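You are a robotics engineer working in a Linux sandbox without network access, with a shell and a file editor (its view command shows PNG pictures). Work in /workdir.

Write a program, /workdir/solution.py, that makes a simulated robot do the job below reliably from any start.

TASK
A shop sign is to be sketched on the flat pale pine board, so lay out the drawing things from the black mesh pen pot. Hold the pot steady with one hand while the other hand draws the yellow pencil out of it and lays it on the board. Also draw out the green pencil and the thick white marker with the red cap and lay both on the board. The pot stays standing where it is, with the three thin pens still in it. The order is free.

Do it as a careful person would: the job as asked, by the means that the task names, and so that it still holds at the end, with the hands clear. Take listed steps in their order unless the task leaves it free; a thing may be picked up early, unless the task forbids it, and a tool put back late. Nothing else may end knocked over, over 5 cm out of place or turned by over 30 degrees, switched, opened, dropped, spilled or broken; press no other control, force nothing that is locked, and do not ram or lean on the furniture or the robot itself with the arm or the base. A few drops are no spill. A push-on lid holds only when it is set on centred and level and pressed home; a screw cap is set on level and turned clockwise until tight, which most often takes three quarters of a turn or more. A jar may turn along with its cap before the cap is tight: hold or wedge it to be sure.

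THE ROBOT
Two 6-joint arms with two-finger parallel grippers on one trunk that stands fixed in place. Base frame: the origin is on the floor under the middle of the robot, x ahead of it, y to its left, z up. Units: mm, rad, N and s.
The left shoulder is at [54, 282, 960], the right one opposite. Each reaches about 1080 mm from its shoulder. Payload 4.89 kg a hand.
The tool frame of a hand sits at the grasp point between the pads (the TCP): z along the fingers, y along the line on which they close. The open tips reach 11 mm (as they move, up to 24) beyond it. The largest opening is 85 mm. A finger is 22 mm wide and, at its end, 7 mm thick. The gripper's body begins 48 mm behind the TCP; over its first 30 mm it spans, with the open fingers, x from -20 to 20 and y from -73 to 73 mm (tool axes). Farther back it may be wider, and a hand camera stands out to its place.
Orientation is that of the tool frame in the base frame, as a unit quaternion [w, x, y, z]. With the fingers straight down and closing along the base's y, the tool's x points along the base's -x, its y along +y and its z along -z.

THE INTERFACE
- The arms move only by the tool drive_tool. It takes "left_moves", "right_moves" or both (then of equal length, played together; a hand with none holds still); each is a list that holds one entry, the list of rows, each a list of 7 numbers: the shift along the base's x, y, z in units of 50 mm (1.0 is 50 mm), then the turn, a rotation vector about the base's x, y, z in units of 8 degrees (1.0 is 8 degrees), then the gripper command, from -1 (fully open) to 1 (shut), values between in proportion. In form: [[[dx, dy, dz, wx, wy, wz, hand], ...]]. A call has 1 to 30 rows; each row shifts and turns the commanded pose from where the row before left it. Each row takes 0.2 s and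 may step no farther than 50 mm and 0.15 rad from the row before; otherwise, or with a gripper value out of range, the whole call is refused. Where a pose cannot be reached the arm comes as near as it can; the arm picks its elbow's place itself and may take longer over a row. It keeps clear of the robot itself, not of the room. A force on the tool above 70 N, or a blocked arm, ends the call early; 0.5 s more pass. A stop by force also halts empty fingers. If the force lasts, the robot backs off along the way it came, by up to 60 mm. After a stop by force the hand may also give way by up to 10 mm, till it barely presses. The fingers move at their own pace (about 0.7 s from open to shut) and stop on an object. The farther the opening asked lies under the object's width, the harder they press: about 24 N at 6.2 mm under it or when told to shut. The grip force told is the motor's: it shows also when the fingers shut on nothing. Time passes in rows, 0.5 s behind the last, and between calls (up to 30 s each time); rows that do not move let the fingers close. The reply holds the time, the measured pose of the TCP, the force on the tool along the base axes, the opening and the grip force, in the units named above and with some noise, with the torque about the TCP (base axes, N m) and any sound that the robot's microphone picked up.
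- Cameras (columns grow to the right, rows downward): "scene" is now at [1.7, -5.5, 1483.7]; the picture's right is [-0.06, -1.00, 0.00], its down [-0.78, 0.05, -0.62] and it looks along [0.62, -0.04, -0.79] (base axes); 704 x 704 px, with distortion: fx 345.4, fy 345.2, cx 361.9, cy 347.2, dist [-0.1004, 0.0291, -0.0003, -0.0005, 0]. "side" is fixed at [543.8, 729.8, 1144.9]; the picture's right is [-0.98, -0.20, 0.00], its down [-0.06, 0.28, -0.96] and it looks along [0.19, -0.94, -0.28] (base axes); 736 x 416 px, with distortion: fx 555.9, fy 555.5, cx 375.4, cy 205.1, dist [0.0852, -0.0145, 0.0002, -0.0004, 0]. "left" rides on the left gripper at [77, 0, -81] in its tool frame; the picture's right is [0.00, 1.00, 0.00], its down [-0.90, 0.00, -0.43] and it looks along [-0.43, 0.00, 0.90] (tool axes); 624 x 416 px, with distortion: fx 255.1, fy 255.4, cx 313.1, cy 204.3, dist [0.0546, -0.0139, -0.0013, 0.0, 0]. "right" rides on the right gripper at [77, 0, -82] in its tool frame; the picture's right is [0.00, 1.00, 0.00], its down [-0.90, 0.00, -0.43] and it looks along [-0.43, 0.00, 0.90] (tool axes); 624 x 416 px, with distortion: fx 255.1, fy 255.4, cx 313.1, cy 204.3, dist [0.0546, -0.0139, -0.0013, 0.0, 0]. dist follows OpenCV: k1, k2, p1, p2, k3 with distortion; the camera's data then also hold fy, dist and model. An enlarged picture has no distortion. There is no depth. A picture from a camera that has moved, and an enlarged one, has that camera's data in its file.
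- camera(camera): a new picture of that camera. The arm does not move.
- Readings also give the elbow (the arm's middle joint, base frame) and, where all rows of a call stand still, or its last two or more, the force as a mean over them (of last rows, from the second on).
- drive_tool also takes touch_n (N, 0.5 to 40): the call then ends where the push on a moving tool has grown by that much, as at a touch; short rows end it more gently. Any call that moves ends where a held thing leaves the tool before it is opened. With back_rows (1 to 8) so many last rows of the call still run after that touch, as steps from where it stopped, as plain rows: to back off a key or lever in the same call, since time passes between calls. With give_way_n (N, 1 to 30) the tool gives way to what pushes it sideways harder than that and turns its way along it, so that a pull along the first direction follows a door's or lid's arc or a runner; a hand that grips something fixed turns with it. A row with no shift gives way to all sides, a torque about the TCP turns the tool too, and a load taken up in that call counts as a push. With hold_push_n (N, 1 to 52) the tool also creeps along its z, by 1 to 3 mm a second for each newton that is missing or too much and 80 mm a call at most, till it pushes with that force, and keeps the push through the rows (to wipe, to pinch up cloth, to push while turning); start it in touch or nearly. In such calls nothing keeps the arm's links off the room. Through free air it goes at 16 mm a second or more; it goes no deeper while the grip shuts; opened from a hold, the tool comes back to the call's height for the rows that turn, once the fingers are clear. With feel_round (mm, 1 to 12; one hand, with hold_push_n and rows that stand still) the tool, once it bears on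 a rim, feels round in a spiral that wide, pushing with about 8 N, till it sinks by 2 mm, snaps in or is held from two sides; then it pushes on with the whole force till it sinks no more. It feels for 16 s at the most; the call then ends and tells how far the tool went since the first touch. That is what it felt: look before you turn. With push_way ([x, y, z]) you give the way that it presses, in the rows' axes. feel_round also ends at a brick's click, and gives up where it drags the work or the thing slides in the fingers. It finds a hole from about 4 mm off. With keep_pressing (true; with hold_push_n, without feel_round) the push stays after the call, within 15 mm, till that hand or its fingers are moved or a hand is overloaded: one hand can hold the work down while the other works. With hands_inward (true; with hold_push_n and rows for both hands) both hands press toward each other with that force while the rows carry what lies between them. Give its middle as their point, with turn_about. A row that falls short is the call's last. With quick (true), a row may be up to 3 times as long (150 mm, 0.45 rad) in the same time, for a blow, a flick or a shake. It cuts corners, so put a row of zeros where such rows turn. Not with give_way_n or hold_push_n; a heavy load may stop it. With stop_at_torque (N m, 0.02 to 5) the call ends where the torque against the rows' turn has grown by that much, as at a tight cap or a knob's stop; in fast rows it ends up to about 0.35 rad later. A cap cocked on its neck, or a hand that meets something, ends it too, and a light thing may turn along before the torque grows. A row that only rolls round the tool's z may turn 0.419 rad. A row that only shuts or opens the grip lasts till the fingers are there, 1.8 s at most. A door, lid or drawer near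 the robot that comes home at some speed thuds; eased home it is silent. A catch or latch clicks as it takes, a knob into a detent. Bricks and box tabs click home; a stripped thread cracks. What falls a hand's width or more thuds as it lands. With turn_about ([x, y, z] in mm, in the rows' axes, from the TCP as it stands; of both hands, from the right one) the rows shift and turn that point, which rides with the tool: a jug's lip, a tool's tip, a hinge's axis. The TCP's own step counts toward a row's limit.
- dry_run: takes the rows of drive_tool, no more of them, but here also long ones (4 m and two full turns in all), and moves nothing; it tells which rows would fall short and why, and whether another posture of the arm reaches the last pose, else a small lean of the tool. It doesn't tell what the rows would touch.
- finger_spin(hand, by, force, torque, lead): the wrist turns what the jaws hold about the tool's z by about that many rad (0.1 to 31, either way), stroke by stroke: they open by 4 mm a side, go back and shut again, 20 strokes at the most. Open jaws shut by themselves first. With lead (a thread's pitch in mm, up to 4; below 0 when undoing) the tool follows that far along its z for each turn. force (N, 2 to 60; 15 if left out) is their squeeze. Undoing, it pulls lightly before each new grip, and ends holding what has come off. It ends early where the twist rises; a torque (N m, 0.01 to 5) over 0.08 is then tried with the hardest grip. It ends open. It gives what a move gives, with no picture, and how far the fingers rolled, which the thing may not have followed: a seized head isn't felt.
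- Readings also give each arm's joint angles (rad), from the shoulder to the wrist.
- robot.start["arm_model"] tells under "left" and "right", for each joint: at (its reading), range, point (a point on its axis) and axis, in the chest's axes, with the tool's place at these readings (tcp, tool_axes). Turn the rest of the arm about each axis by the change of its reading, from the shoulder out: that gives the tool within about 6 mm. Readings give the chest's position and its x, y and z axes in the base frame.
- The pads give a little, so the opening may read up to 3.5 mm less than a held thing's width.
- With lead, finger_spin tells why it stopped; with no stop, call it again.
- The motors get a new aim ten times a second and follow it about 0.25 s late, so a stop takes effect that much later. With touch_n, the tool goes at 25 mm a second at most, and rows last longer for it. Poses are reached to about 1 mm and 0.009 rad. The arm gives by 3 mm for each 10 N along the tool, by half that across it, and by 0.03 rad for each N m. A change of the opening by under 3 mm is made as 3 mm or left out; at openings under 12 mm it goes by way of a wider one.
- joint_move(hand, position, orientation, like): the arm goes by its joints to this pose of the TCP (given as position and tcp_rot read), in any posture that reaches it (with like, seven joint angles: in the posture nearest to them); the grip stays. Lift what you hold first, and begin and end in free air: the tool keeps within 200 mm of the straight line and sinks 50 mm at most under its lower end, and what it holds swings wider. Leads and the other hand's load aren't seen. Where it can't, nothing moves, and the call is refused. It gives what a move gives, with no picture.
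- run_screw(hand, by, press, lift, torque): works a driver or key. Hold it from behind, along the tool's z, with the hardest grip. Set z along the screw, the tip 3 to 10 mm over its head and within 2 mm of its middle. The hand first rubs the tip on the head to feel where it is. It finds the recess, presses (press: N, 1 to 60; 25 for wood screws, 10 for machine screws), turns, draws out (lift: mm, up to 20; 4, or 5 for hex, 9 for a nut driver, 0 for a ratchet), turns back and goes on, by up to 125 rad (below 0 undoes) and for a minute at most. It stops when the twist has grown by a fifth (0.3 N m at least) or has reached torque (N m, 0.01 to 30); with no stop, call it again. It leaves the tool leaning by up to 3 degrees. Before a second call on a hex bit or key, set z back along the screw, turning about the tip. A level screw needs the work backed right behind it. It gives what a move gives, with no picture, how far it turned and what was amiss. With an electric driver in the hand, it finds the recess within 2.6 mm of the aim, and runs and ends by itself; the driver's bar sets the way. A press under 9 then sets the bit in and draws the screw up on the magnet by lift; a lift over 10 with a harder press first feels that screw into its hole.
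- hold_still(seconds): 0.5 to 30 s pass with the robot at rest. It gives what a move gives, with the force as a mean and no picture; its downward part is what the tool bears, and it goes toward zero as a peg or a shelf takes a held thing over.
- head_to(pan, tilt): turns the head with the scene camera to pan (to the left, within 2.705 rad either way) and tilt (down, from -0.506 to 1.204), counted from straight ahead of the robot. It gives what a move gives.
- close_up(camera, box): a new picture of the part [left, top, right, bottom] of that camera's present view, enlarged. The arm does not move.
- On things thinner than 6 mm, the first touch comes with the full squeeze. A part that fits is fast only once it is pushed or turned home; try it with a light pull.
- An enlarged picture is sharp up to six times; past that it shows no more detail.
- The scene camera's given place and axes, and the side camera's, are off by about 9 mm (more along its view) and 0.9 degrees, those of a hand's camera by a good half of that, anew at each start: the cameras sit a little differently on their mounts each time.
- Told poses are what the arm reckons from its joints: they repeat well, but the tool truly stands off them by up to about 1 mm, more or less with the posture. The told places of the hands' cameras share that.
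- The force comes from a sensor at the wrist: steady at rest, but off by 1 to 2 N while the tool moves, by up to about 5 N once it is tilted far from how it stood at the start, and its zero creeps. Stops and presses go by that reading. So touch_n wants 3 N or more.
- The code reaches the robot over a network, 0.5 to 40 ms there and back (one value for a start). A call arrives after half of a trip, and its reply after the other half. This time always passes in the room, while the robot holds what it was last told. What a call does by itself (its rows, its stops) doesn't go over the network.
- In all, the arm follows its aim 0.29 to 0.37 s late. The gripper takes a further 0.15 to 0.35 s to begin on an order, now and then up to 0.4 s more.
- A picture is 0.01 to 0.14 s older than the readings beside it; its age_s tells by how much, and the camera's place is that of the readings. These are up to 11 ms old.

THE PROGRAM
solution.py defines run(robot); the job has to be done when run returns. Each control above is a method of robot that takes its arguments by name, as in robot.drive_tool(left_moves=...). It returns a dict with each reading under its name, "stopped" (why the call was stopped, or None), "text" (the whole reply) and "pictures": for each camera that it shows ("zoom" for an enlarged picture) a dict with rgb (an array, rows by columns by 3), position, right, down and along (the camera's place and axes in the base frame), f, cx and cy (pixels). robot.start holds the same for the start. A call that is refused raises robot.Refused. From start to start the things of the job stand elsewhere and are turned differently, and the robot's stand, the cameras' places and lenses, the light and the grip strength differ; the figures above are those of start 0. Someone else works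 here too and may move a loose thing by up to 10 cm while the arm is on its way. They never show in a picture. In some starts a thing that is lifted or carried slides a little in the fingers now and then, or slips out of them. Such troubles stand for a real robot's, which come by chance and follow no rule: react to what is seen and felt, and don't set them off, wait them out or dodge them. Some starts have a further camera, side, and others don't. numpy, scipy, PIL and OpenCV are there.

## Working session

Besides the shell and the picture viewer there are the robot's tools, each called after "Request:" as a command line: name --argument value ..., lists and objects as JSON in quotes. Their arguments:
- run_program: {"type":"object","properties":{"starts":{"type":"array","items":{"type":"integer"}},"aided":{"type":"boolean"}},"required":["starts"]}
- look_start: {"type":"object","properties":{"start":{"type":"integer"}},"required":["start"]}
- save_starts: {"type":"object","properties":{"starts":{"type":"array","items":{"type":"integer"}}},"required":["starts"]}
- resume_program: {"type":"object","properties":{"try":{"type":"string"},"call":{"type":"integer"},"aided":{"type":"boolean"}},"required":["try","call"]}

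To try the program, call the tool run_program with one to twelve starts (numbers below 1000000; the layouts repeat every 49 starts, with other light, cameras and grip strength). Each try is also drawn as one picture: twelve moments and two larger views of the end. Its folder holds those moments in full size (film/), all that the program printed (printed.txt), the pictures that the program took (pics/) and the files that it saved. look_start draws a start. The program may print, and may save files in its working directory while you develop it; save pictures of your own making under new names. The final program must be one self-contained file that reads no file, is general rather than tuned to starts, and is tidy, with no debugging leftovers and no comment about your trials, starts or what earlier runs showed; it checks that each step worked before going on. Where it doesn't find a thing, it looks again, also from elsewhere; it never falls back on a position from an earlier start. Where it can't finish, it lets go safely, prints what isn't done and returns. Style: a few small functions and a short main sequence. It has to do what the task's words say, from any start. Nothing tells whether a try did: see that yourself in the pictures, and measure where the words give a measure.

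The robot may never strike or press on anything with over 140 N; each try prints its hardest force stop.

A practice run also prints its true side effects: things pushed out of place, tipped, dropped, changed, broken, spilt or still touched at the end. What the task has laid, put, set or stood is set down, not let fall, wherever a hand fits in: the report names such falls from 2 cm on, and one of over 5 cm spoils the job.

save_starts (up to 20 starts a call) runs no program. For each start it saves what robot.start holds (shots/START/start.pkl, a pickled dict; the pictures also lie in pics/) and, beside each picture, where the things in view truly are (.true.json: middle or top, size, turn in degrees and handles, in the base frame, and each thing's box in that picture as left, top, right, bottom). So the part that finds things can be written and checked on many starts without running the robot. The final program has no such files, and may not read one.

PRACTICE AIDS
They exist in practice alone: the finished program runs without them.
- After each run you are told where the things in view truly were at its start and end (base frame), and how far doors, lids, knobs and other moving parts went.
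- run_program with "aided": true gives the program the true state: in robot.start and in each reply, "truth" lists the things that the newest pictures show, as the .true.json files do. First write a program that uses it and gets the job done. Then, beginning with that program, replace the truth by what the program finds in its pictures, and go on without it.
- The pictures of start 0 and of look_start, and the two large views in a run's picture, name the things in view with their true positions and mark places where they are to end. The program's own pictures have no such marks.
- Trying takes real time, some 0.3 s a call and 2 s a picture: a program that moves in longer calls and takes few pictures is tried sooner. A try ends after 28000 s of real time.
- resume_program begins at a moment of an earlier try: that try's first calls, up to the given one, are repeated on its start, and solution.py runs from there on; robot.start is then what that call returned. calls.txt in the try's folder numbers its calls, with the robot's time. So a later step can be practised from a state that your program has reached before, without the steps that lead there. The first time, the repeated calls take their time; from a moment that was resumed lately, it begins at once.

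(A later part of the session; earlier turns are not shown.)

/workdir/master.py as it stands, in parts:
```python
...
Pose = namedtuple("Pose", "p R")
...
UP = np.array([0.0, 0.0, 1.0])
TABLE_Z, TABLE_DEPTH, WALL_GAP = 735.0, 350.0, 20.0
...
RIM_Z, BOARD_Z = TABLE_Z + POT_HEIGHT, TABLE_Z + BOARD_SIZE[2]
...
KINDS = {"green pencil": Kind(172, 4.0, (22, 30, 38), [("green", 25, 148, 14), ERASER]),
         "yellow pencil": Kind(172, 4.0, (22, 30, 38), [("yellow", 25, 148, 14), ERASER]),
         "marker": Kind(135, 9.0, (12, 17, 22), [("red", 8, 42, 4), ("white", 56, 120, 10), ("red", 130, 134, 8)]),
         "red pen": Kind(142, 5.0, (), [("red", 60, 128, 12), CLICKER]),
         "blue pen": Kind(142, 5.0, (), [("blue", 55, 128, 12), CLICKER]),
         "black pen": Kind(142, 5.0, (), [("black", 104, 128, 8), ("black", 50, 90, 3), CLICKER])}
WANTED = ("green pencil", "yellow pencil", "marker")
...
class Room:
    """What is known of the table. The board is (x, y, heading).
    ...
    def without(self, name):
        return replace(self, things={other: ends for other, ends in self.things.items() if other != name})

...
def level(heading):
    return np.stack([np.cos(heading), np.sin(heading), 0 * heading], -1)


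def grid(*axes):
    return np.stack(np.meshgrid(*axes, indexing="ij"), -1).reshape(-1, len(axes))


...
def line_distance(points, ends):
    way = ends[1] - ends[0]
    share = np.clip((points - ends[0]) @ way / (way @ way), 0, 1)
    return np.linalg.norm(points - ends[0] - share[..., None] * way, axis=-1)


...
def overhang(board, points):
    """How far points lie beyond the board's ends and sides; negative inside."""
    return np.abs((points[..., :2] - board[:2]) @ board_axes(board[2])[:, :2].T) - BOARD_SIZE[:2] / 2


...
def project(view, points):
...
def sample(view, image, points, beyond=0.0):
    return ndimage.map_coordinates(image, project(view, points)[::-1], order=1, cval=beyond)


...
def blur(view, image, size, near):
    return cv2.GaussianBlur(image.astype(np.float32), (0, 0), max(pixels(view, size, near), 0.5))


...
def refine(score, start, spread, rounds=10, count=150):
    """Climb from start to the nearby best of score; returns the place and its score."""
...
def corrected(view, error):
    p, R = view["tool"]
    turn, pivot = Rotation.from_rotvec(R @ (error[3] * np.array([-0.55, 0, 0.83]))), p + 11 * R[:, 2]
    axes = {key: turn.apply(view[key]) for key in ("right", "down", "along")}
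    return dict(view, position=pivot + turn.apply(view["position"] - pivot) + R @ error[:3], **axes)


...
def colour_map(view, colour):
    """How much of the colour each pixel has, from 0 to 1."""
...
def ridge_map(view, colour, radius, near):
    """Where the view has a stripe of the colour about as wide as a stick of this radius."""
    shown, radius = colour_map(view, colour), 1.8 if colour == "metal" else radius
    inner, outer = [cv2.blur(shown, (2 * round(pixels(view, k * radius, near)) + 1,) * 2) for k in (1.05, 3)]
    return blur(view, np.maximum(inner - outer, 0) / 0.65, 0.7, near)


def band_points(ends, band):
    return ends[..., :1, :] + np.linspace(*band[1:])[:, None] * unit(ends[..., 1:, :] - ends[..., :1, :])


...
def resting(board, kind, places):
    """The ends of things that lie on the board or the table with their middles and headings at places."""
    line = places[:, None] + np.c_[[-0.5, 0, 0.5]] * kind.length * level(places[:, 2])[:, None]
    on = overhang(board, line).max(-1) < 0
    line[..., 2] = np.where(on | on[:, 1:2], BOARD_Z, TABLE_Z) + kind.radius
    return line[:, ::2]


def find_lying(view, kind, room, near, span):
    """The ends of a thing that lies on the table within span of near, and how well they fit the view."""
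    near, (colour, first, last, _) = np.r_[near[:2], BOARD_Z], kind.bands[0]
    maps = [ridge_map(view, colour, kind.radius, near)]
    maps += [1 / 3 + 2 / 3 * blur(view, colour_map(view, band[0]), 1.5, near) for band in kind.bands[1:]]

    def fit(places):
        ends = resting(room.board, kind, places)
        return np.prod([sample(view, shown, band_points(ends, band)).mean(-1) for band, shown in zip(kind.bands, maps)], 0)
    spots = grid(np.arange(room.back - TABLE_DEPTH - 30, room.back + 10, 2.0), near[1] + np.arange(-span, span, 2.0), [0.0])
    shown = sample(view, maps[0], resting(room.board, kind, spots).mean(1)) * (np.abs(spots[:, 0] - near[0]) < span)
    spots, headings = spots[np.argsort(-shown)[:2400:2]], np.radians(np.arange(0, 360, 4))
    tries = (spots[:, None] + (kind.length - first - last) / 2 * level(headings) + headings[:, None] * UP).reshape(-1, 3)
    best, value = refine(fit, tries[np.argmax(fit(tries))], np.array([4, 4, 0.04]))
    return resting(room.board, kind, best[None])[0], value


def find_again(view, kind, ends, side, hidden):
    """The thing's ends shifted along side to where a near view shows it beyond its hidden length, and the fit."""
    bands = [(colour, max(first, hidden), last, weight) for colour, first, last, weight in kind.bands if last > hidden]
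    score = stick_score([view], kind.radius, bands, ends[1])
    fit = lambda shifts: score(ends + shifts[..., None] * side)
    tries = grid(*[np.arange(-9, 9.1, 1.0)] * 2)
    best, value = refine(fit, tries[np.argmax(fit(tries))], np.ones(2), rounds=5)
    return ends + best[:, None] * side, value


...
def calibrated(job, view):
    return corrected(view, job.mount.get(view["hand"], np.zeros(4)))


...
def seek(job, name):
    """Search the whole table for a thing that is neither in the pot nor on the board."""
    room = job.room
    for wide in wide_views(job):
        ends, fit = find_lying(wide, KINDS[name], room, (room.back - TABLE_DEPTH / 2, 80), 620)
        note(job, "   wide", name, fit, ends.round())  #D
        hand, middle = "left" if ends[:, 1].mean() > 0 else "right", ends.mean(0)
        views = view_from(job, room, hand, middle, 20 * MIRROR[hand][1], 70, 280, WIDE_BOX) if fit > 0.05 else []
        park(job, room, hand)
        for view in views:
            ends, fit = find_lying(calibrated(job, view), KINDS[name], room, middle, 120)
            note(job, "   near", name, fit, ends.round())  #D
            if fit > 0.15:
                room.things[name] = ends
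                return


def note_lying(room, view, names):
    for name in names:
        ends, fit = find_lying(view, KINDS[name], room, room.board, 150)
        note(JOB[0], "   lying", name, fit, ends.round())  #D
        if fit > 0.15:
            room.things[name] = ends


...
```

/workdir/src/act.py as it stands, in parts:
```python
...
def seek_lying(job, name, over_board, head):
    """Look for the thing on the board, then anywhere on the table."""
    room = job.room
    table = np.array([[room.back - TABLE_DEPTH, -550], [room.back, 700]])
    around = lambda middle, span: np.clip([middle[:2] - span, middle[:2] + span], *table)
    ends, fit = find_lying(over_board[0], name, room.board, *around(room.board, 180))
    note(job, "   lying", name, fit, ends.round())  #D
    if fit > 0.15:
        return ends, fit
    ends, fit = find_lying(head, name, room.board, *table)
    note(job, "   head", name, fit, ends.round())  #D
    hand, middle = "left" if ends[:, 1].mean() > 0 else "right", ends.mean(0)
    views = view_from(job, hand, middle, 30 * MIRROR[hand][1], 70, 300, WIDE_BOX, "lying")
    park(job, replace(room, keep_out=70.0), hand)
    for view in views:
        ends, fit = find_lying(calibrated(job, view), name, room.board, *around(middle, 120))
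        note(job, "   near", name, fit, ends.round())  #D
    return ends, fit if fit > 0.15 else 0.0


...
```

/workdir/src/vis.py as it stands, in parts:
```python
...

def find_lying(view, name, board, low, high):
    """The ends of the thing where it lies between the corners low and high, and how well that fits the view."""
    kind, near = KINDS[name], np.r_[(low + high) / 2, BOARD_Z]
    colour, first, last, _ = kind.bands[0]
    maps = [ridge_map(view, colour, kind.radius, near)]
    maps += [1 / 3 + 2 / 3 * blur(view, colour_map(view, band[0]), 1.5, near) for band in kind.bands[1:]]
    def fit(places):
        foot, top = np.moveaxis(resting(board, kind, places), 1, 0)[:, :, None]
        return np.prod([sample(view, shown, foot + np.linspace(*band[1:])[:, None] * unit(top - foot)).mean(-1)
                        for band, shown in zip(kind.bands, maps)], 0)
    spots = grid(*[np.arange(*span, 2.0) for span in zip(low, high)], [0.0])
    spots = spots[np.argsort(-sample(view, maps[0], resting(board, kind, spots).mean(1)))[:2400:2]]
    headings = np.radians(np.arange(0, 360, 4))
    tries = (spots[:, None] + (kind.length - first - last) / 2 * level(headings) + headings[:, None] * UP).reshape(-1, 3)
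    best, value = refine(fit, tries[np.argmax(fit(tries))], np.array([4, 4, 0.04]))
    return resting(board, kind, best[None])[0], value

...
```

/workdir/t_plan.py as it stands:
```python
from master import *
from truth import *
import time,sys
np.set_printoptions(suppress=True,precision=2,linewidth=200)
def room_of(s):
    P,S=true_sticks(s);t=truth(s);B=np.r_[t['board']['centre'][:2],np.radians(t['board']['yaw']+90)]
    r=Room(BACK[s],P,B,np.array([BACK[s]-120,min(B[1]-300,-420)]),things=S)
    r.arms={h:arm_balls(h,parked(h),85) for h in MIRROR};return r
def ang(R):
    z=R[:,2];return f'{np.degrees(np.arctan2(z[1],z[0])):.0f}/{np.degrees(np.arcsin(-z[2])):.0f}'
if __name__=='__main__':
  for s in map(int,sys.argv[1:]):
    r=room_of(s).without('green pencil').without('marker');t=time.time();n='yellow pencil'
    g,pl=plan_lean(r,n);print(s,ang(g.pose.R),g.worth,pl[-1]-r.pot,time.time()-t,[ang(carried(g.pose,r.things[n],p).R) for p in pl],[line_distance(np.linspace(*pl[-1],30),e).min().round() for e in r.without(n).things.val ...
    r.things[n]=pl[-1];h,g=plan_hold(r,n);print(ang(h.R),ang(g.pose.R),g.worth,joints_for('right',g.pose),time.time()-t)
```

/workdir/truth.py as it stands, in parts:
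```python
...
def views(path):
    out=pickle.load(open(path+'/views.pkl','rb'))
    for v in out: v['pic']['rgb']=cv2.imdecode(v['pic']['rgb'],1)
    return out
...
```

```bash
cd /workdir; cat t_fp.py; cat debug.py; cat t_log.py; ls runs | tail -30
```

```text
from t_plan import *
import re,glob
H=[];FP={n:[] for n in WANTED};TP={n:[] for n in WANTED}
for f in sorted(glob.glob('runs/01[5-9]*/log.txt')+glob.glob('runs/02[078]*/log.txt')):
    L=open(f).read().splitlines()
    h=[l for l in L if '] head' in l];s=[l for l in L if '] survey' in l]
    if not s: continue
    g=lambda l,i:np.array(eval(re.findall(r'\[[-0-9., ]+\]',l)[i]))
    H.append(g(h[0],1)[:2]-g(s[0],3)[:2])
    for l in L:
        m=re.search(r'lying (.*?) ([0-9.]+) ',l)
        if m: TP[m.group(1)].append(float(m.group(2)))
    if '019' in f or '020' in f or '028' in f:
        V=views(f[:-8]);ob=[v for v,w in zip(V,V[1:]+[dict(tag='')]) if v['tag']=='take_views' and w['tag']!='take_views']
        if len(ob)!=len(s): continue
        blocks=' \n'.join(L).split('] survey')[1:]
        for v,l,b in list(zip(ob,s,blocks))[1:3]:
            r=Room(back=g(l,4)[0]+175,board=g(l,4));view=corrected(dict(v['pic'],tool=Pose(*v['pic']['tool'])),g(l,2))
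            for n in WANTED:
                m=re.search(r'\]    '+n+r' ([0-9.]+)',b)
                if m and float(m.group(1))>0.2: FP[n].append(find_lying(view,KINDS[n],r,r.board,150)[1])
H=np.array(H);print(len(H),H.mean(0),H.std(0),np.sort(H[:,0])[[0,1,2,-3,-2,-1]],np.abs(H[:,1]).max())
for n in WANTED: print(n,'false',len(FP[n]),np.sort(FP[n])[::-1][:8],'true',len(TP[n]),np.sort(TP[n])[:26])


import pickle, sys
LOG, SEEN, JOB = [], {}, []
def note(job, *words):
    print(f"[{job.state['clock']:.0f}]", *[np.round(np.array(w, float), 2).tolist() if isinstance(w, (np.ndarray, float, np.floating)) else w for w in words], file=open("log.txt", "a"))
def keep(job, view, reply):
    f = sys._getframe(1); tag = f.f_code.co_name
    if tag == 'picture': f = f.f_back; tag = f.f_code.co_name
    if tag == 'view_from': f = f.f_back; tag = f.f_code.co_name
    tag += ' ' + str(f.f_locals.get('name', ''))
    for t in reply.get("truth") or []:
        if t["name"] in ("pen pot", "pine board"):
            now = np.r_[t["centre"], t["yaw"]]
            if np.abs(SEEN.setdefault(t["name"], now) - now).max() > 3.5: note(job, "TRUTH MOVED", t["name"], SEEN[t["name"]], now, tag); SEEN[t["name"]] = now
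    pic = dict(view, rgb=cv2.imencode('.png', view['rgb'])[1])
    if 'tool' in pic: pic['tool'] = tuple(pic['tool'])
    LOG.append(dict(tag=tag.strip(), pic=pic, truth=reply.get('truth'), clock=job.state['clock']))
_run = run
def run(robot):
    try: _run(robot)
    finally: pickle.dump(LOG, open("views.pkl", "wb"))
import sys,re
for d in sys.argv[1:]:
    print('==',d)
    for l in open(f'runs/{d}/log.txt'):
        if not l.startswith('['): continue
        if re.match(r'\[\d+\] (   (red|blue|black|green|yellow|marker)|head|survey|hold gap)',l): continue
        print(l.rstrip().replace('.0,',',').replace('.0]',']').replace(' pencil','')[:150])
022_start1047
022_start1048
022_start1049
022_start1050
022_start1051
022_start1052
022_start1053
022_start1054
022_start1059
022_start1061
023_start1061
024_start1061
025_start1061
026_start1061
027_start1061
027_start179
027_start228
027_start238
027_start277
027_start287
027_start326
027_start81
028_start1047
028_start179
028_start336
028_start375
028_start424
028_start473
028_start522
028_start81
```

```bash
cd /workdir; time python3 t_fp.py 2>&1 | tail -40; tail -40 runs/028_start375*/log.txt
```

```text
74 [-2.01 -0.05] [17.54 12.31] [-43.53 -32.35 -30.38  27.11  29.97  54.69] 31.44999999999999
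green pencil false 1 [0.] true 280 [0.   0.   0.   0.   0.   0.   0.18 0.18 0.19 0.25 0.26 0.28 0.28 0.3  0.3  0.31 0.31 0.31 0.31 0.32 0.32 0.33 0.34 0.34 0.36 0.36]
yellow pencil false 46 [0.12 0.11 0.11 0.1  0.1  0.09 0.09 0.09] true 140 [0.08 0.09 0.09 0.11 0.11 0.11 0.11 0.11 0.12 0.12 0.2  0.21 0.23 0.24 0.24 0.25 0.26 0.27 0.29 0.3  0.31 0.35 0.36 0.38 0.38 0.39]
marker false 55 [0.19 0.18 0.12 0.12 0.09 0.09 0.08 0.08] true 133 [0.05 0.08 0.08 0.08 0.09 0.15 0.17 0.18 0.18 0.22 0.23 0.25 0.25 0.25 0.26 0.26 0.26 0.26 0.27 0.27 0.27 0.27 0.27 0.28 0.28 0.28]
[647]    near yellow pencil 0.13 [[651.0, -178.0, 759.0], [671.0, -7.0, 759.0]]
[654]    wide yellow pencil 0.39 [[650.0, -180.0, 759.0], [669.0, -9.0, 759.0]]
[661]    near yellow pencil 0.13 [[651.0, -178.0, 759.0], [670.0, -7.0, 759.0]]
[661] FAILED nothing that is left to do is in reach
[662] head 922.0 [832.0, 388.0, 735.0] 0.73 [716.4, -110.07, 1.48] 0.77
[690] survey [4.47, 0.83, -9.73, 0.0] [-0.64, -3.56, 0.88, 0.01] [838.06, 408.23, 735.0] 0.54 [717.25, -98.09, 1.47] 0.86 5
[690]    green pencil 0.0 [[864.0, 428.0, 738.0], [821.0, 377.0, 896.0]]
[690]    yellow pencil 0.0 [[864.0, 428.0, 738.0], [821.0, 377.0, 896.0]]
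[690]    marker 0.03 [[865.0, 402.0, 738.0], [801.0, 419.0, 855.0]]
[690]    red pen 0.43 [[820.0, 414.0, 738.0], [801.0, 419.0, 879.0]]
[690]    blue pen 0.4 [[825.0, 396.0, 738.0], [814.0, 380.0, 879.0]]
[690]    black pen 0.7 [[866.0, 400.0, 738.0], [869.0, 399.0, 880.0]]
[690]    lying green pencil 0.39 [[763.0, -188.0, 759.0], [781.0, -17.0, 759.0]]
[690]    lying yellow pencil 0.11 [[651.0, -179.0, 759.0], [671.0, -8.0, 759.0]]
[690]    lying marker 0.33 [[709.0, -168.0, 764.0], [728.0, -35.0, 764.0]]
[695]    wide yellow pencil 0.28 [[649.0, -192.0, 759.0], [668.0, -21.0, 759.0]]
[703]    near yellow pencil 0.13 [[651.0, -178.0, 759.0], [670.0, -7.0, 759.0]]
[709]    wide yellow pencil 0.26 [[649.0, -178.0, 759.0], [669.0, -7.0, 759.0]]
[717]    near yellow pencil 0.14 [[651.0, -178.0, 759.0], [670.0, -8.0, 759.0]]
[723]    wide yellow pencil 0.39 [[652.0, -181.0, 759.0], [670.0, -10.0, 759.0]]
[730]    near yellow pencil 0.13 [[651.0, -178.0, 759.0], [670.0, -7.0, 759.0]]
[730] FAILED nothing that is left to do is in reach
[732] head 922.0 [832.0, 388.0, 735.0] 0.73 [716.41, -110.54, 1.47] 0.77
[760] survey [4.38, 0.85, -9.63, 0.0] [-0.81, -3.57, 0.89, 0.01] [837.93, 408.25, 735.0] 0.53 [717.09, -98.0, 1.47] 0.84 5
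[760]    green pencil 0.0 [[869.0, 420.0, 738.0], [820.0, 377.0, 897.0]]
[760]    yellow pencil 0.0 [[869.0, 420.0, 738.0], [820.0, 377.0, 897.0]]
[760]    marker 0.03 [[865.0, 403.0, 738.0], [801.0, 420.0, 855.0]]
[760]    red pen 0.43 [[820.0, 414.0, 738.0], [801.0, 419.0, 879.0]]
[760]    blue pen 0.4 [[825.0, 396.0, 738.0], [814.0, 380.0, 879.0]]
[760]    black pen 0.71 [[866.0, 399.0, 738.0], [869.0, 399.0, 880.0]]
[760]    lying green pencil 0.43 [[763.0, -188.0, 759.0], [781.0, -17.0, 759.0]]
[760]    lying yellow pencil 0.11 [[652.0, -179.0, 759.0], [670.0, -8.0, 759.0]]
[760]    lying marker 0.32 [[709.0, -168.0, 764.0], [728.0, -35.0, 764.0]]
[765]    wide yellow pencil 0.28 [[649.0, -192.0, 759.0], [668.0, -21.0, 759.0]]
[772]    near yellow pencil 0.13 [[651.0, -178.0, 759.0], [670.0, -7.0, 759.0]]
[778]    wide yellow pencil 0.24 [[650.0, -178.0, 759.0], [670.0, -7.0, 759.0]]
[786]    near yellow pencil 0.14 [[651.0, -178.0, 759.0], [670.0, -7.0, 759.0]]
[793]    wide yellow pencil 0.38 [[652.0, -181.0, 759.0], [670.0, -10.0, 759.0]]
[800]    near yellow pencil 0.14 [[651.0, -178.0, 759.0], [670.0, -7.0, 759.0]]
[800] FAILED nothing that is left to do is in reach
real	0m32.448s
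user	0m30.613s
sys	0m2.019s
```

```bash
cd /workdir; cp master.py old/master_028.py; cat t_plan.py | head -30; cat > t_fp2.py <<'EOF'
from t_plan import *
import re,glob
from multiprocessing import Pool
def one(f):
    out=[]
    L=open(f).read().splitlines()
    s=[l for l in L if '] survey' in l]
    g=lambda l,i:np.array(eval(re.findall(r'\[[-0-9., ]+\]',l)[i]))
    V=views(f[:-8]);ob=[v for v,w in zip(V,V[1:]+[dict(tag='')]) if v['tag']=='take_views' and w['tag']!='take_views']
    if len(ob)!=len(s): return out
    blocks=' \n'.join(L).split('] survey')[1:]
    for k,(v,l,b) in enumerate(list(zip(ob,s,blocks))[:5]):
        r=Room(back=g(l,4)[0]+175,board=g(l,4));view=corrected(dict(v['pic'],tool=Pose(*v['pic']['tool'])),g(l,2))
        found={}
        for n in WANTED:
            m=re.search(r'\]    '+n+r' ([0-9.]+)',b)
            if not m: continue
            standing=float(m.group(1))>0.1
            e,fit=find_lying(view,KINDS[n],r,r.board,150)
            near=min([999]+[line_distance(e.mean(0),o) for o in found.values()])
            out.append((f[5:-8],k,n,standing,round(fit,2),round(near),overhang(r.board,e).max().round()))
            if not standing and fit>0.07: found[n]=e; r.things[n]=e
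    return out
if __name__=='__main__':
    fs=sorted(glob.glob('runs/019*/log.txt')+glob.glob('runs/02[078]*/log.txt'))
    R=sum(Pool(4).map(one,fs),[])
    for n in WANTED:
        print(n,'FALSE');[print('  ',r) for r in sorted([r for r in R if r[2]==n and r[3]],key=lambda r:-r[4])[:10]]
        print(n,'TRUE');[print('  ',r) for r in sorted([r for r in R if r[2]==n and not r[3]],key=lambda r:r[4])[:10]]
EOF
nproc; time python3 t_fp2.py
```

```text
from master import *
from truth import *
import time,sys
np.set_printoptions(suppress=True,precision=2,linewidth=200)
def room_of(s):
    P,S=true_sticks(s);t=truth(s);B=np.r_[t['board']['centre'][:2],np.radians(t['board']['yaw']+90)]
    r=Room(BACK[s],P,B,np.array([BACK[s]-120,min(B[1]-300,-420)]),things=S)
    r.arms={h:arm_balls(h,parked(h),85) for h in MIRROR};return r
def ang(R):
    z=R[:,2];return f'{np.degrees(np.arctan2(z[1],z[0])):.0f}/{np.degrees(np.arcsin(-z[2])):.0f}'
if __name__=='__main__':
  for s in map(int,sys.argv[1:]):
    r=room_of(s).without('green pencil').without('marker');t=time.time();n='yellow pencil'
    g,pl=plan_lean(r,n);print(s,ang(g.pose.R),g.worth,pl[-1]-r.pot,time.time()-t,[ang(carried(g.pose,r.things[n],p).R) for p in pl],[line_distance(np.linspace(*pl[-1],30),e).min().round() for e in r.without(n).things.values()])
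    r.things[n]=pl[-1];h,g=plan_hold(r,n);print(ang(h.R),ang(g.pose.R),g.worth,joints_for('right',g.pose),time.time()-t)
2
green pencil FALSE
   ('019_start141', 0, 'green pencil', True, np.float32(0.05), 999, np.float64(88.0))
   ('027_start277', 0, 'green pencil', True, np.float32(0.02), 999, np.float64(-2.0))
   ('020_start192', 0, 'green pencil', True, np.float32(0.01), 999, np.float64(35.0))
   ('019_start103', 0, 'green pencil', True, np.float32(0.0), 999, np.float64(167.0))
   ('019_start106', 0, 'green pencil', True, np.float32(0.0), 999, np.float64(192.0))
   ('019_start109', 0, 'green pencil', True, np.float32(0.0), 999, np.float64(-3.0))
   ('019_start112', 0, 'green pencil', True, np.float32(0.0), 999, np.float64(83.0))
   ('019_start126', 0, 'green pencil', True, np.float32(0.0), 999, np.float64(182.0))
   ('019_start130', 0, 'green pencil', True, np.float32(0.0), 999, np.float64(77.0))
   ('019_start136', 0, 'green pencil', True, np.float32(0.0), 999, np.float64(14.0))
green pencil TRUE
   ('019_start106', 1, 'green pencil', False, np.float32(0.0), 999, np.float64(134.0))
   ('019_start106', 2, 'green pencil', False, np.float32(0.0), 999, np.float64(75.0))
   ('019_start106', 3, 'green pencil', False, np.float32(0.0), 999, np.float64(192.0))
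   ('027_start326', 1, 'green pencil', False, np.float32(0.0), 999, np.float64(172.0))
   ('027_start81', 1, 'green pencil', False, np.float32(0.0), 999, np.float64(11.0))
   ('028_start375', 1, 'green pencil', False, np.float32(0.0), 999, np.float64(4.0))
   ('019_start103', 1, 'green pencil', False, np.float32(0.18), 999, np.float64(137.0))
   ('027_start81', 2, 'green pencil', False, np.float32(0.31), 999, np.float64(-29.0))
   ('027_start81', 4, 'green pencil', False, np.float32(0.31), 999, np.float64(-29.0))
   ('027_start81', 3, 'green pencil', False, np.float32(0.32), 999, np.float64(-28.0))
yellow pencil FALSE
   ('027_start326', 3, 'yellow pencil', True, np.float32(0.14), 0, np.float64(-42.0))
   ('027_start326', 4, 'yellow pencil', True, np.float32(0.14), 0, np.float64(-42.0))
   ('027_start326', 2, 'yellow pencil', True, np.float32(0.13), 0, np.float64(-39.0))
   ('020_start94', 1, 'yellow pencil', True, np.float32(0.12), 2, np.float64(-43.0))
   ('019_start106', 4, 'yellow pencil', True, np.float32(0.11), 3, np.float64(-42.0))
   ('019_start146', 1, 'yellow pencil', True, np.float32(0.11), 2, np.float64(-43.0))
   ('020_start57', 1, 'yellow pencil', True, np.float32(0.11), 3, np.float64(-42.0))
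   ('020_start152', 1, 'yellow pencil', True, np.float32(0.1), 3, np.float64(-42.0))
   ('020_start155', 1, 'yellow pencil', True, np.float32(0.1), 4, np.float64(-43.0))
   ('019_start112', 1, 'yellow pencil', True, np.float32(0.09), 3, np.float64(-43.0))
yellow pencil TRUE
   ('027_start277', 4, 'yellow pencil', False, np.float32(0.12), 114, np.float64(-41.0))
   ('019_start146', 2, 'yellow pencil', False, np.float32(0.24), 96, np.float64(-40.0))
   ('019_start130', 4, 'yellow pencil', False, np.float32(0.25), 112, np.float64(-44.0))
   ('019_start146', 3, 'yellow pencil', False, np.float32(0.28), 95, np.float64(-40.0))
   ('028_start1047', 4, 'yellow pencil', False, np.float32(0.35), 112, np.float64(-43.0))
   ('028_start179', 4, 'yellow pencil', False, np.float32(0.36), 114, np.float64(-41.0))
   ('028_start1047', 3, 'yellow pencil', False, np.float32(0.38), 111, np.float64(-41.0))
   ('028_start473', 4, 'yellow pencil', False, np.float32(0.39), 112, np.float64(-43.0))
   ('020_start158', 2, 'yellow pencil', False, np.float32(0.44), 117, np.float64(-36.0))
   ('020_start158', 3, 'yellow pencil', False, np.float32(0.44), 117, np.float64(-36.0))
marker FALSE
   ('019_start136', 2, 'marker', True, np.float32(0.19), 42, np.float64(55.0))
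   ('019_start136', 0, 'marker', True, np.float32(0.18), 999, np.float64(47.0))
   ('019_start136', 1, 'marker', True, np.float32(0.18), 42, np.float64(56.0))
   ('020_start192', 1, 'marker', True, np.float32(0.12), 144, np.float64(46.0))
   ('020_start192', 2, 'marker', True, np.float32(0.12), 53, np.float64(46.0))
   ('020_start192', 0, 'marker', True, np.float32(0.11), 999, np.float64(48.0))
   ('027_start1061', 1, 'marker', True, np.float32(0.11), 186, np.float64(40.0))
   ('027_start326', 0, 'marker', True, np.float32(0.11), 999, np.float64(45.0))
   ('027_start326', 2, 'marker', True, np.float32(0.11), 198, np.float64(43.0))
   ('027_start1061', 0, 'marker', True, np.float32(0.1), 999, np.float64(39.0))
marker TRUE
   ('028_start336', 2, 'marker', False, np.float32(0.04), 256, np.float64(125.0))
   ('027_start81', 3, 'marker', False, np.float32(0.08), 191, np.float64(44.0))
   ('028_start81', 2, 'marker', False, np.float32(0.08), 192, np.float64(45.0))
   ('028_start81', 3, 'marker', False, np.float32(0.08), 191, np.float64(44.0))
   ('028_start375', 3, 'marker', False, np.float32(0.09), 182, np.float64(35.0))
   ('019_start141', 3, 'marker', False, np.float32(0.15), 54, np.float64(-58.0))
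   ('027_start277', 2, 'marker', False, np.float32(0.17), 56, np.float64(-61.0))
   ('027_start277', 3, 'marker', False, np.float32(0.18), 56, np.float64(-61.0))
   ('027_start277', 4, 'marker', False, np.float32(0.18), 56, np.float64(-61.0))
   ('027_start228', 3, 'marker', False, np.float32(0.22), 55, np.float64(-61.0))
real	1m15.621s
user	2m9.328s
sys	0m14.513s
```

```bash
cd /workdir; cat > t_fp3.py <<'EOF'
from t_plan import *
import re,glob
tiles=[]
for run,k in (('019_start136',2),('020_start192',1),('028_start81',2),('027_start277',2)):
    f=f'runs/{run}/log.txt';L=open(f).read().splitlines()
    s=[l for l in L if '] survey' in l]
    g=lambda l,i:np.array(eval(re.findall(r'\[[-0-9., ]+\]',l)[i]))
    V=views(f[:-8]);ob=[v for v,w in zip(V,V[1:]+[dict(tag='')]) if v['tag']=='take_views' and w['tag']!='take_views']
    v,l=ob[k],s[k]
    r=Room(back=g(l,4)[0]+175,board=g(l,4));view=corrected(dict(v['pic'],tool=Pose(*v['pic']['tool'])),g(l,2))
    e,fit=find_lying(view,KINDS['marker'],r,r.board,150)
    im=view['rgb'][...,::-1].copy()
    for (x,y),c in zip(np.transpose(project(view,e)),((0,0,255),(255,0,0))): cv2.circle(im,(int(x),int(y)),10,c,2)
    print(im.shape,fit);tiles.append(cv2.resize(im,(720,480)))
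cv2.imwrite('pics/m.png',np.vstack([np.hstack(tiles[:2]),np.hstack(tiles[2:])]))
EOF
python3 t_fp3.py
```

```text
(414, 624, 3) 0.19236842
(414, 624, 3) 0.116407625
(414, 624, 3) 0.08144502
(414, 624, 3) 0.17490387
```

View /workdir/pics/m.png

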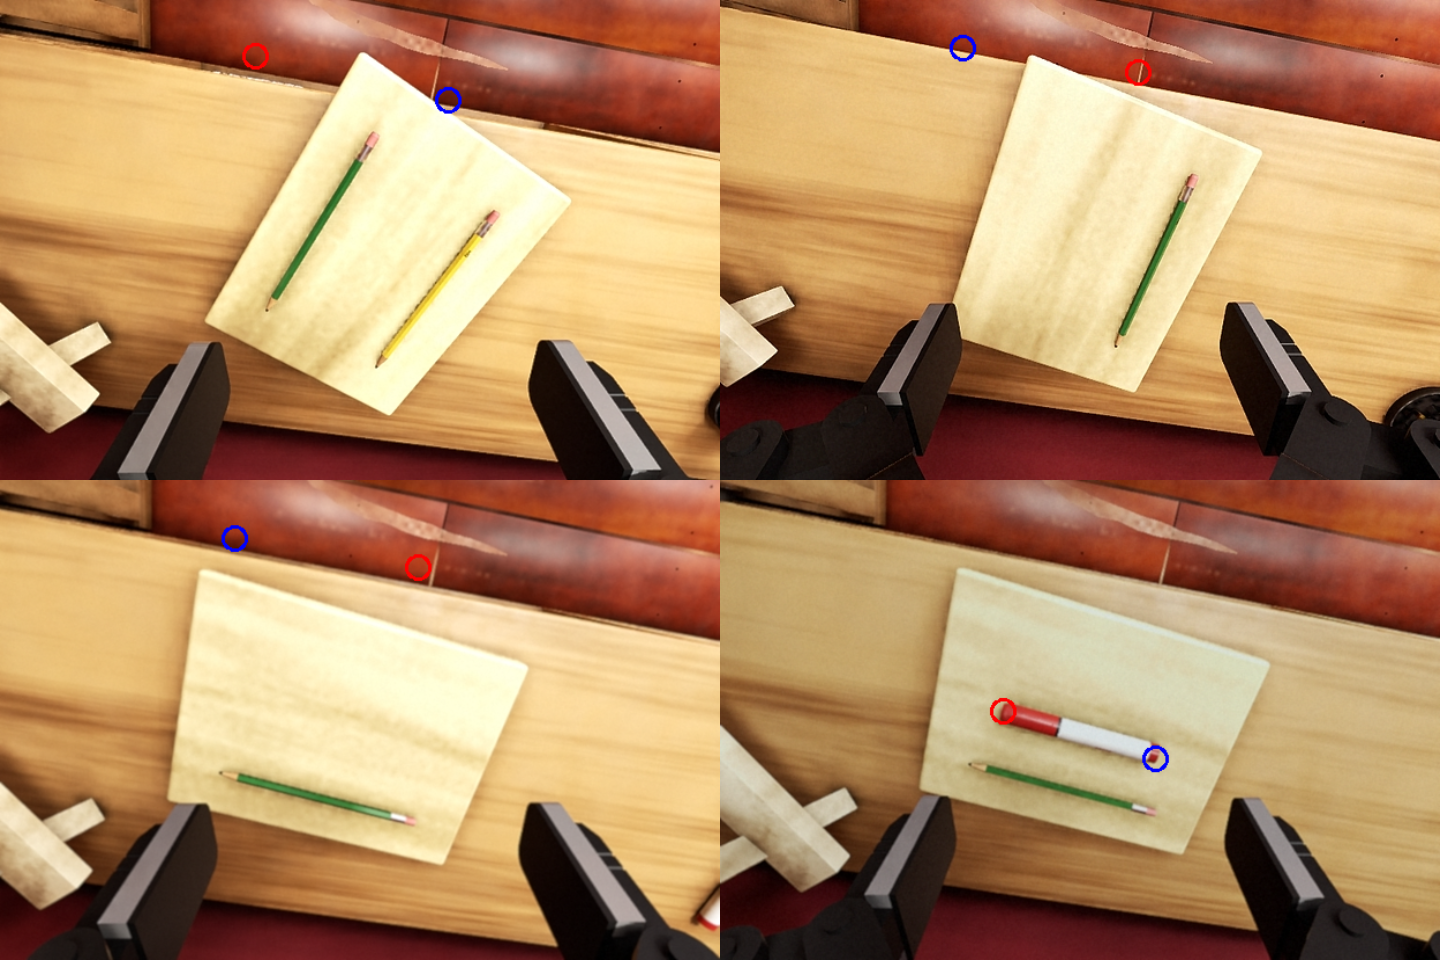

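```bash
cd /workdir; python3 - <<'EOF'
s=open('master.py').read()
old=s[s.index('def find_lying('):s.index('def find_again(')]
new='''def find_lying(view, name, room, near, span):
    """The ends of a thing that lies within span of near, short of the wall and not on another, and how well they fit."""
    kind, near = KINDS[name], np.r_[near[:2], BOARD_Z]
    colour, first, last, _ = kind.bands[0]
    maps = [ridge_map(view, colour, kind.radius, near)]
    maps += [1 / 3 + 2 / 3 * blur(view, colour_map(view, band[0]), 1.5, near) for band in kind.bands[1:]]

    def fit(places):
        ends = resting(room.board, kind, places)
        fits = [sample(view, shown, band_points(ends, band)).mean(-1) for band, shown in zip(kind.bands, maps)]
        fits += [line_distance(ends.mean(1), other) > 7 for other in room.without(name).things.values()]
        return np.prod(fits, 0) * ((ends[..., 0] + ends[..., 2] - TABLE_Z).max(-1) < room.back + 5)
    spots = grid(np.arange(room.back - TABLE_DEPTH - 30, room.back, 2.0), near[1] + np.arange(-span, span, 2.0), [0.0])
    shown = sample(view, maps[0], resting(room.board, kind, spots).mean(1)) * (np.abs(spots[:, 0] - near[0]) < span)
    spots, headings = spots[np.argsort(-shown)[:2400:2]], np.radians(np.arange(0, 360, 4))
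    tries = (spots[:, None] + (kind.length - first - last) / 2 * level(headings) + headings[:, None] * UP).reshape(-1, 3)
    best, value = refine(fit, tries[np.argmax(fit(tries))], np.array([4, 4, 0.04]))
    return resting(room.board, kind, best[None])[0], value


'''
s=s.replace(old,new)
s=s.replace('find_lying(wide, KINDS[name],','find_lying(wide, name,').replace('find_lying(calibrated(job, view), KINDS[name],','find_lying(calibrated(job, view), name,').replace('find_lying(view, KINDS[name],','find_lying(view, name,')
open('master.py','w').write(s)
t=open('t_fp2.py').read()
t=t.replace("back=g(l,4)[0]+175","back=BACK[int(f[:-8].split('start')[1])%49]").replace('KINDS[n],r','n,r').replace('round(fit,2)','round(float(fit),2)').replace('overhang(r.board,e).max().round()','round(overhang(r.board,e).max()),round(r.back-e[:,0].max())')
open('t_fp2.py','w').write(t)
EOF
grep -n find_lying master.py; time python3 t_fp2.py
```

```text
426:def find_lying(view, name, room, near, span):
819:        ends, fit = find_lying(wide, name, room, (room.back - TABLE_DEPTH / 2, 80), 620)
825:            ends, fit = find_lying(calibrated(job, view), name, room, middle, 120)
834:        ends, fit = find_lying(view, name, room, room.board, 150)
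green pencil FALSE
   ('019_start141', 0, 'green pencil', True, 0.05, 999, 0, 269)
   ('027_start277', 0, 'green pencil', True, 0.02, 999, -2, 298)
   ('020_start192', 0, 'green pencil', True, 0.01, 999, 35, 305)
   ('019_start103', 0, 'green pencil', True, 0.0, 999, 199, 295)
   ('019_start106', 0, 'green pencil', True, 0.0, 999, 208, 295)
   ('019_start109', 0, 'green pencil', True, 0.0, 999, -3, 194)
   ('019_start112', 0, 'green pencil', True, 0.0, 999, 81, 151)
   ('019_start126', 0, 'green pencil', True, 0.0, 999, 187, 295)
   ('019_start130', 0, 'green pencil', True, 0.0, 999, 45, 227)
   ('019_start136', 0, 'green pencil', True, 0.0, 999, 14, 306)
green pencil TRUE
   ('019_start106', 1, 'green pencil', False, 0.0, 999, 138, 301)
   ('019_start106', 2, 'green pencil', False, 0.0, 999, 75, 258)
   ('019_start106', 3, 'green pencil', False, 0.0, 999, 208, 295)
   ('027_start326', 1, 'green pencil', False, 0.0, 999, 137, 295)
   ('027_start81', 1, 'green pencil', False, 0.0, 999, 12, 292)
   ('028_start375', 1, 'green pencil', False, 0.0, 999, 4, 296)
   ('019_start103', 1, 'green pencil', False, 0.19, 999, 138, 91)
   ('027_start81', 2, 'green pencil', False, 0.31, 999, -28, 145)
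   ('027_start81', 4, 'green pencil', False, 0.31, 999, -29, 146)
   ('027_start81', 3, 'green pencil', False, 0.32, 999, -28, 146)
yellow pencil FALSE
   ('020_start152', 1, 'yellow pencil', True, 0.06, 7, -42, 62)
   ('020_start57', 1, 'yellow pencil', True, 0.06, 7, -43, 114)
   ('020_start94', 1, 'yellow pencil', True, 0.06, 7, -43, 110)
   ('019_start103', 2, 'yellow pencil', True, 0.05, 7, -28, 41)
   ('019_start106', 4, 'yellow pencil', True, 0.05, 7, -42, 124)
   ('019_start112', 1, 'yellow pencil', True, 0.05, 7, -43, 152)
   ('019_start143', 1, 'yellow pencil', True, 0.05, 7, -44, 106)
   ('019_start146', 1, 'yellow pencil', True, 0.05, 7, -43, 228)
   ('020_start155', 1, 'yellow pencil', True, 0.05, 7, -42, 111)
   ('020_start192', 1, 'yellow pencil', True, 0.05, 7, -41, 110)
yellow pencil TRUE
   ('027_start277', 4, 'yellow pencil', False, 0.12, 114, -41, 259)
   ('019_start146', 2, 'yellow pencil', False, 0.24, 96, -40, 133)
   ('019_start130', 4, 'yellow pencil', False, 0.25, 112, -44, 255)
   ('019_start146', 3, 'yellow pencil', False, 0.28, 95, -40, 134)
   ('028_start1047', 4, 'yellow pencil', False, 0.35, 112, -43, 284)
   ('028_start179', 4, 'yellow pencil', False, 0.36, 114, -41, 258)
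   ('028_start1047', 3, 'yellow pencil', False, 0.38, 111, -41, 284)
   ('028_start473', 4, 'yellow pencil', False, 0.39, 112, -42, 261)
   ('020_start158', 2, 'yellow pencil', False, 0.44, 117, -36, 37)
   ('020_start158', 3, 'yellow pencil', False, 0.44, 117, -36, 37)
marker FALSE
   ('019_start136', 2, 'marker', True, 0.19, 42, 55, 348)
   ('019_start136', 0, 'marker', True, 0.18, 999, 68, 354)
   ('019_start136', 1, 'marker', True, 0.18, 42, 56, 349)
   ('020_start192', 0, 'marker', True, 0.12, 999, 80, 339)
   ('020_start192', 1, 'marker', True, 0.12, 180, 86, 339)
   ('020_start192', 2, 'marker', True, 0.12, 53, 46, 339)
   ('027_start1061', 0, 'marker', True, 0.11, 999, 41, 341)
   ('027_start1061', 1, 'marker', True, 0.11, 187, 37, 345)
   ('027_start326', 0, 'marker', True, 0.11, 999, 45, 355)
   ('027_start326', 2, 'marker', True, 0.11, 198, 43, 355)
marker TRUE
   ('028_start336', 2, 'marker', False, 0.05, 187, 183, 336)
   ('027_start81', 3, 'marker', False, 0.08, 191, 44, 345)
   ('028_start81', 2, 'marker', False, 0.08, 192, 45, 346)
   ('028_start81', 3, 'marker', False, 0.08, 191, 44, 345)
   ('028_start375', 3, 'marker', False, 0.09, 182, 35, 344)
   ('019_start141', 3, 'marker', False, 0.15, 54, -58, 165)
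   ('027_start277', 2, 'marker', False, 0.17, 56, -61, 201)
   ('027_start277', 3, 'marker', False, 0.18, 56, -61, 201)
   ('027_start277', 4, 'marker', False, 0.18, 56, -61, 201)
   ('027_start228', 3, 'marker', False, 0.22, 55, -61, 198)
real	1m37.255s
user	2m34.080s
sys	0m16.835s
```

```bash
cd /workdir; python3 - <<'EOF'
s=open('master.py').read()
s=s.replace('''that lies within span of near, short of the wall and not on another, and how well they fit."""
    kind, near = KINDS[name], np.r_[near[:2], BOARD_Z]
''','''that lies on the table within span of near, not on another, and how well they fit."""
    kind, near, front = KINDS[name], np.r_[near[:2], BOARD_Z], room.back - TABLE_DEPTH
''')
s=s.replace("line_distance(ends.mean(1), other) > 7 for","line_distance(places * [1, 1, 0], other * [1, 1, 0]) > 8 for")
s=s.replace("np.prod(fits, 0) * ((ends[..., 0] + ends[..., 2] - TABLE_Z).max(-1) < room.back + 5)","np.prod(fits, 0) * (places[:, 0] > front + 8)")
s=s.replace("np.arange(room.back - TABLE_DEPTH - 30, room.back, 2.0)","np.arange(front - 10, room.back + 10, 2.0)")
open('master.py','w').write(s)
EOF
time python3 t_fp2.py | grep -A10 -E "marker|yellow pencil FALSE"
```

```text
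yellow pencil FALSE
   ('020_start152', 1, 'yellow pencil', True, 0.05, 8, -42, 62)
   ('020_start192', 1, 'yellow pencil', True, 0.05, 8, -41, 111)
   ('020_start57', 1, 'yellow pencil', True, 0.05, 8, -43, 114)
   ('020_start94', 1, 'yellow pencil', True, 0.05, 8, -43, 111)
   ('019_start103', 2, 'yellow pencil', True, 0.04, 8, -29, 42)
   ('019_start106', 4, 'yellow pencil', True, 0.04, 8, -41, 124)
   ('019_start112', 1, 'yellow pencil', True, 0.04, 8, -42, 152)
   ('019_start143', 1, 'yellow pencil', True, 0.04, 8, -44, 107)
   ('019_start146', 1, 'yellow pencil', True, 0.04, 8, -43, 229)
   ('020_start155', 1, 'yellow pencil', True, 0.04, 8, -42, 110)
--
marker FALSE
   ('020_start192', 0, 'marker', True, 0.11, 999, 48, 327)
   ('020_start192', 1, 'marker', True, 0.11, 151, 56, 339)
   ('020_start192', 2, 'marker', True, 0.11, 47, 48, 327)
   ('019_start136', 2, 'marker', True, 0.1, 30, 49, 325)
   ('019_start136', 0, 'marker', True, 0.09, 999, 48, 325)
   ('019_start136', 1, 'marker', True, 0.09, 30, 48, 325)
   ('019_start143', 0, 'marker', True, 0.08, 999, 21, 338)
   ('019_start143', 1, 'marker', True, 0.08, 128, 31, 338)
   ('019_start143', 2, 'marker', True, 0.08, 53, 20, 338)
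   ('027_start81', 0, 'marker', True, 0.08, 999, 64, 310)
marker TRUE
   ('028_start336', 2, 'marker', False, 0.02, 161, 45, -34)
   ('027_start81', 3, 'marker', False, 0.07, 193, 63, 310)
   ('028_start81', 2, 'marker', False, 0.07, 192, 64, 311)
   ('028_start81', 3, 'marker', False, 0.07, 193, 61, 316)
   ('028_start375', 3, 'marker', False, 0.08, 187, 54, 316)
   ('019_start141', 3, 'marker', False, 0.15, 54, -58, 165)
   ('027_start277', 2, 'marker', False, 0.17, 56, -61, 201)
   ('027_start277', 3, 'marker', False, 0.18, 56, -61, 201)
   ('027_start277', 4, 'marker', False, 0.18, 56, -61, 201)
   ('027_start228', 3, 'marker', False, 0.22, 55, -61, 198)
real	1m32.734s
user	2m36.021s
sys	0m17.464s
```

```bash
cd /workdir; grep -E "head|survey|FAILED|holdpot|aim" runs/028_start1047/log.txt | cut -c1-170; cat runs/028_start1047/printed.txt | tail
```

```text
[6] head 1035.0 [989.0, 160.0, 735.0] 0.45 [783.89, -69.85, 1.64] 0.93
[34] survey [0.78, 4.51, -5.84, -0.0] [-6.21, -3.1, 5.58, -0.01] [934.31, 168.4, 735.0] 0.23 [740.67, -56.81, 1.65] 0.89 5
[34] FAILED the pot or the board is not where the first look showed it
[36] head 1035.0 [989.0, 160.0, 735.0] 0.45 [783.79, -69.79, 1.64] 0.92
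[65] survey [0.66, 4.51, -5.86, -0.0] [-6.23, -3.24, 5.61, -0.0] [934.34, 168.56, 735.0] 0.25 [740.87, -57.33, 1.66] 0.9 5
[74] aim green pencil left 0.67 0.95
[108] head 1035.0 [989.0, 160.0, 735.0] 0.49 [787.82, -70.53, 1.64] 0.73
[136] survey [0.5, 4.5, -5.82, -0.0] [-6.23, -3.3, 5.55, -0.01] [933.9, 169.05, 735.0] 0.29 [741.04, -57.41, 1.66] 0.89 5
[146] holdpot 0.67 1.25
[163] aim yellow pencil right 0.31 -0.26
[206] head 1035.0 [989.0, 160.0, 735.0] 0.51 [787.95, -69.6, 1.65] 0.73
[234] survey [0.34, 4.47, -5.78, -0.0] [-6.21, -3.33, 5.5, -0.0] [933.66, 167.87, 735.0] 0.26 [741.25, -57.25, 1.66] 0.88 5
[242] aim marker left 0.65 0.89
[277] head 1035.0 [989.0, 160.0, 735.0] 0.57 [787.92, -70.1, 1.65] 0.72
[305] survey [0.47, 4.56, -5.66, 0.0] [-6.25, -3.29, 5.44, -0.01] [933.64, 167.68, 735.0] 0.34 [741.05, -57.1, 1.66] 0.9 5
Looking again: the pot or the board is not where the first look showed it
Done: both pencils and the marker lie on the board.
```

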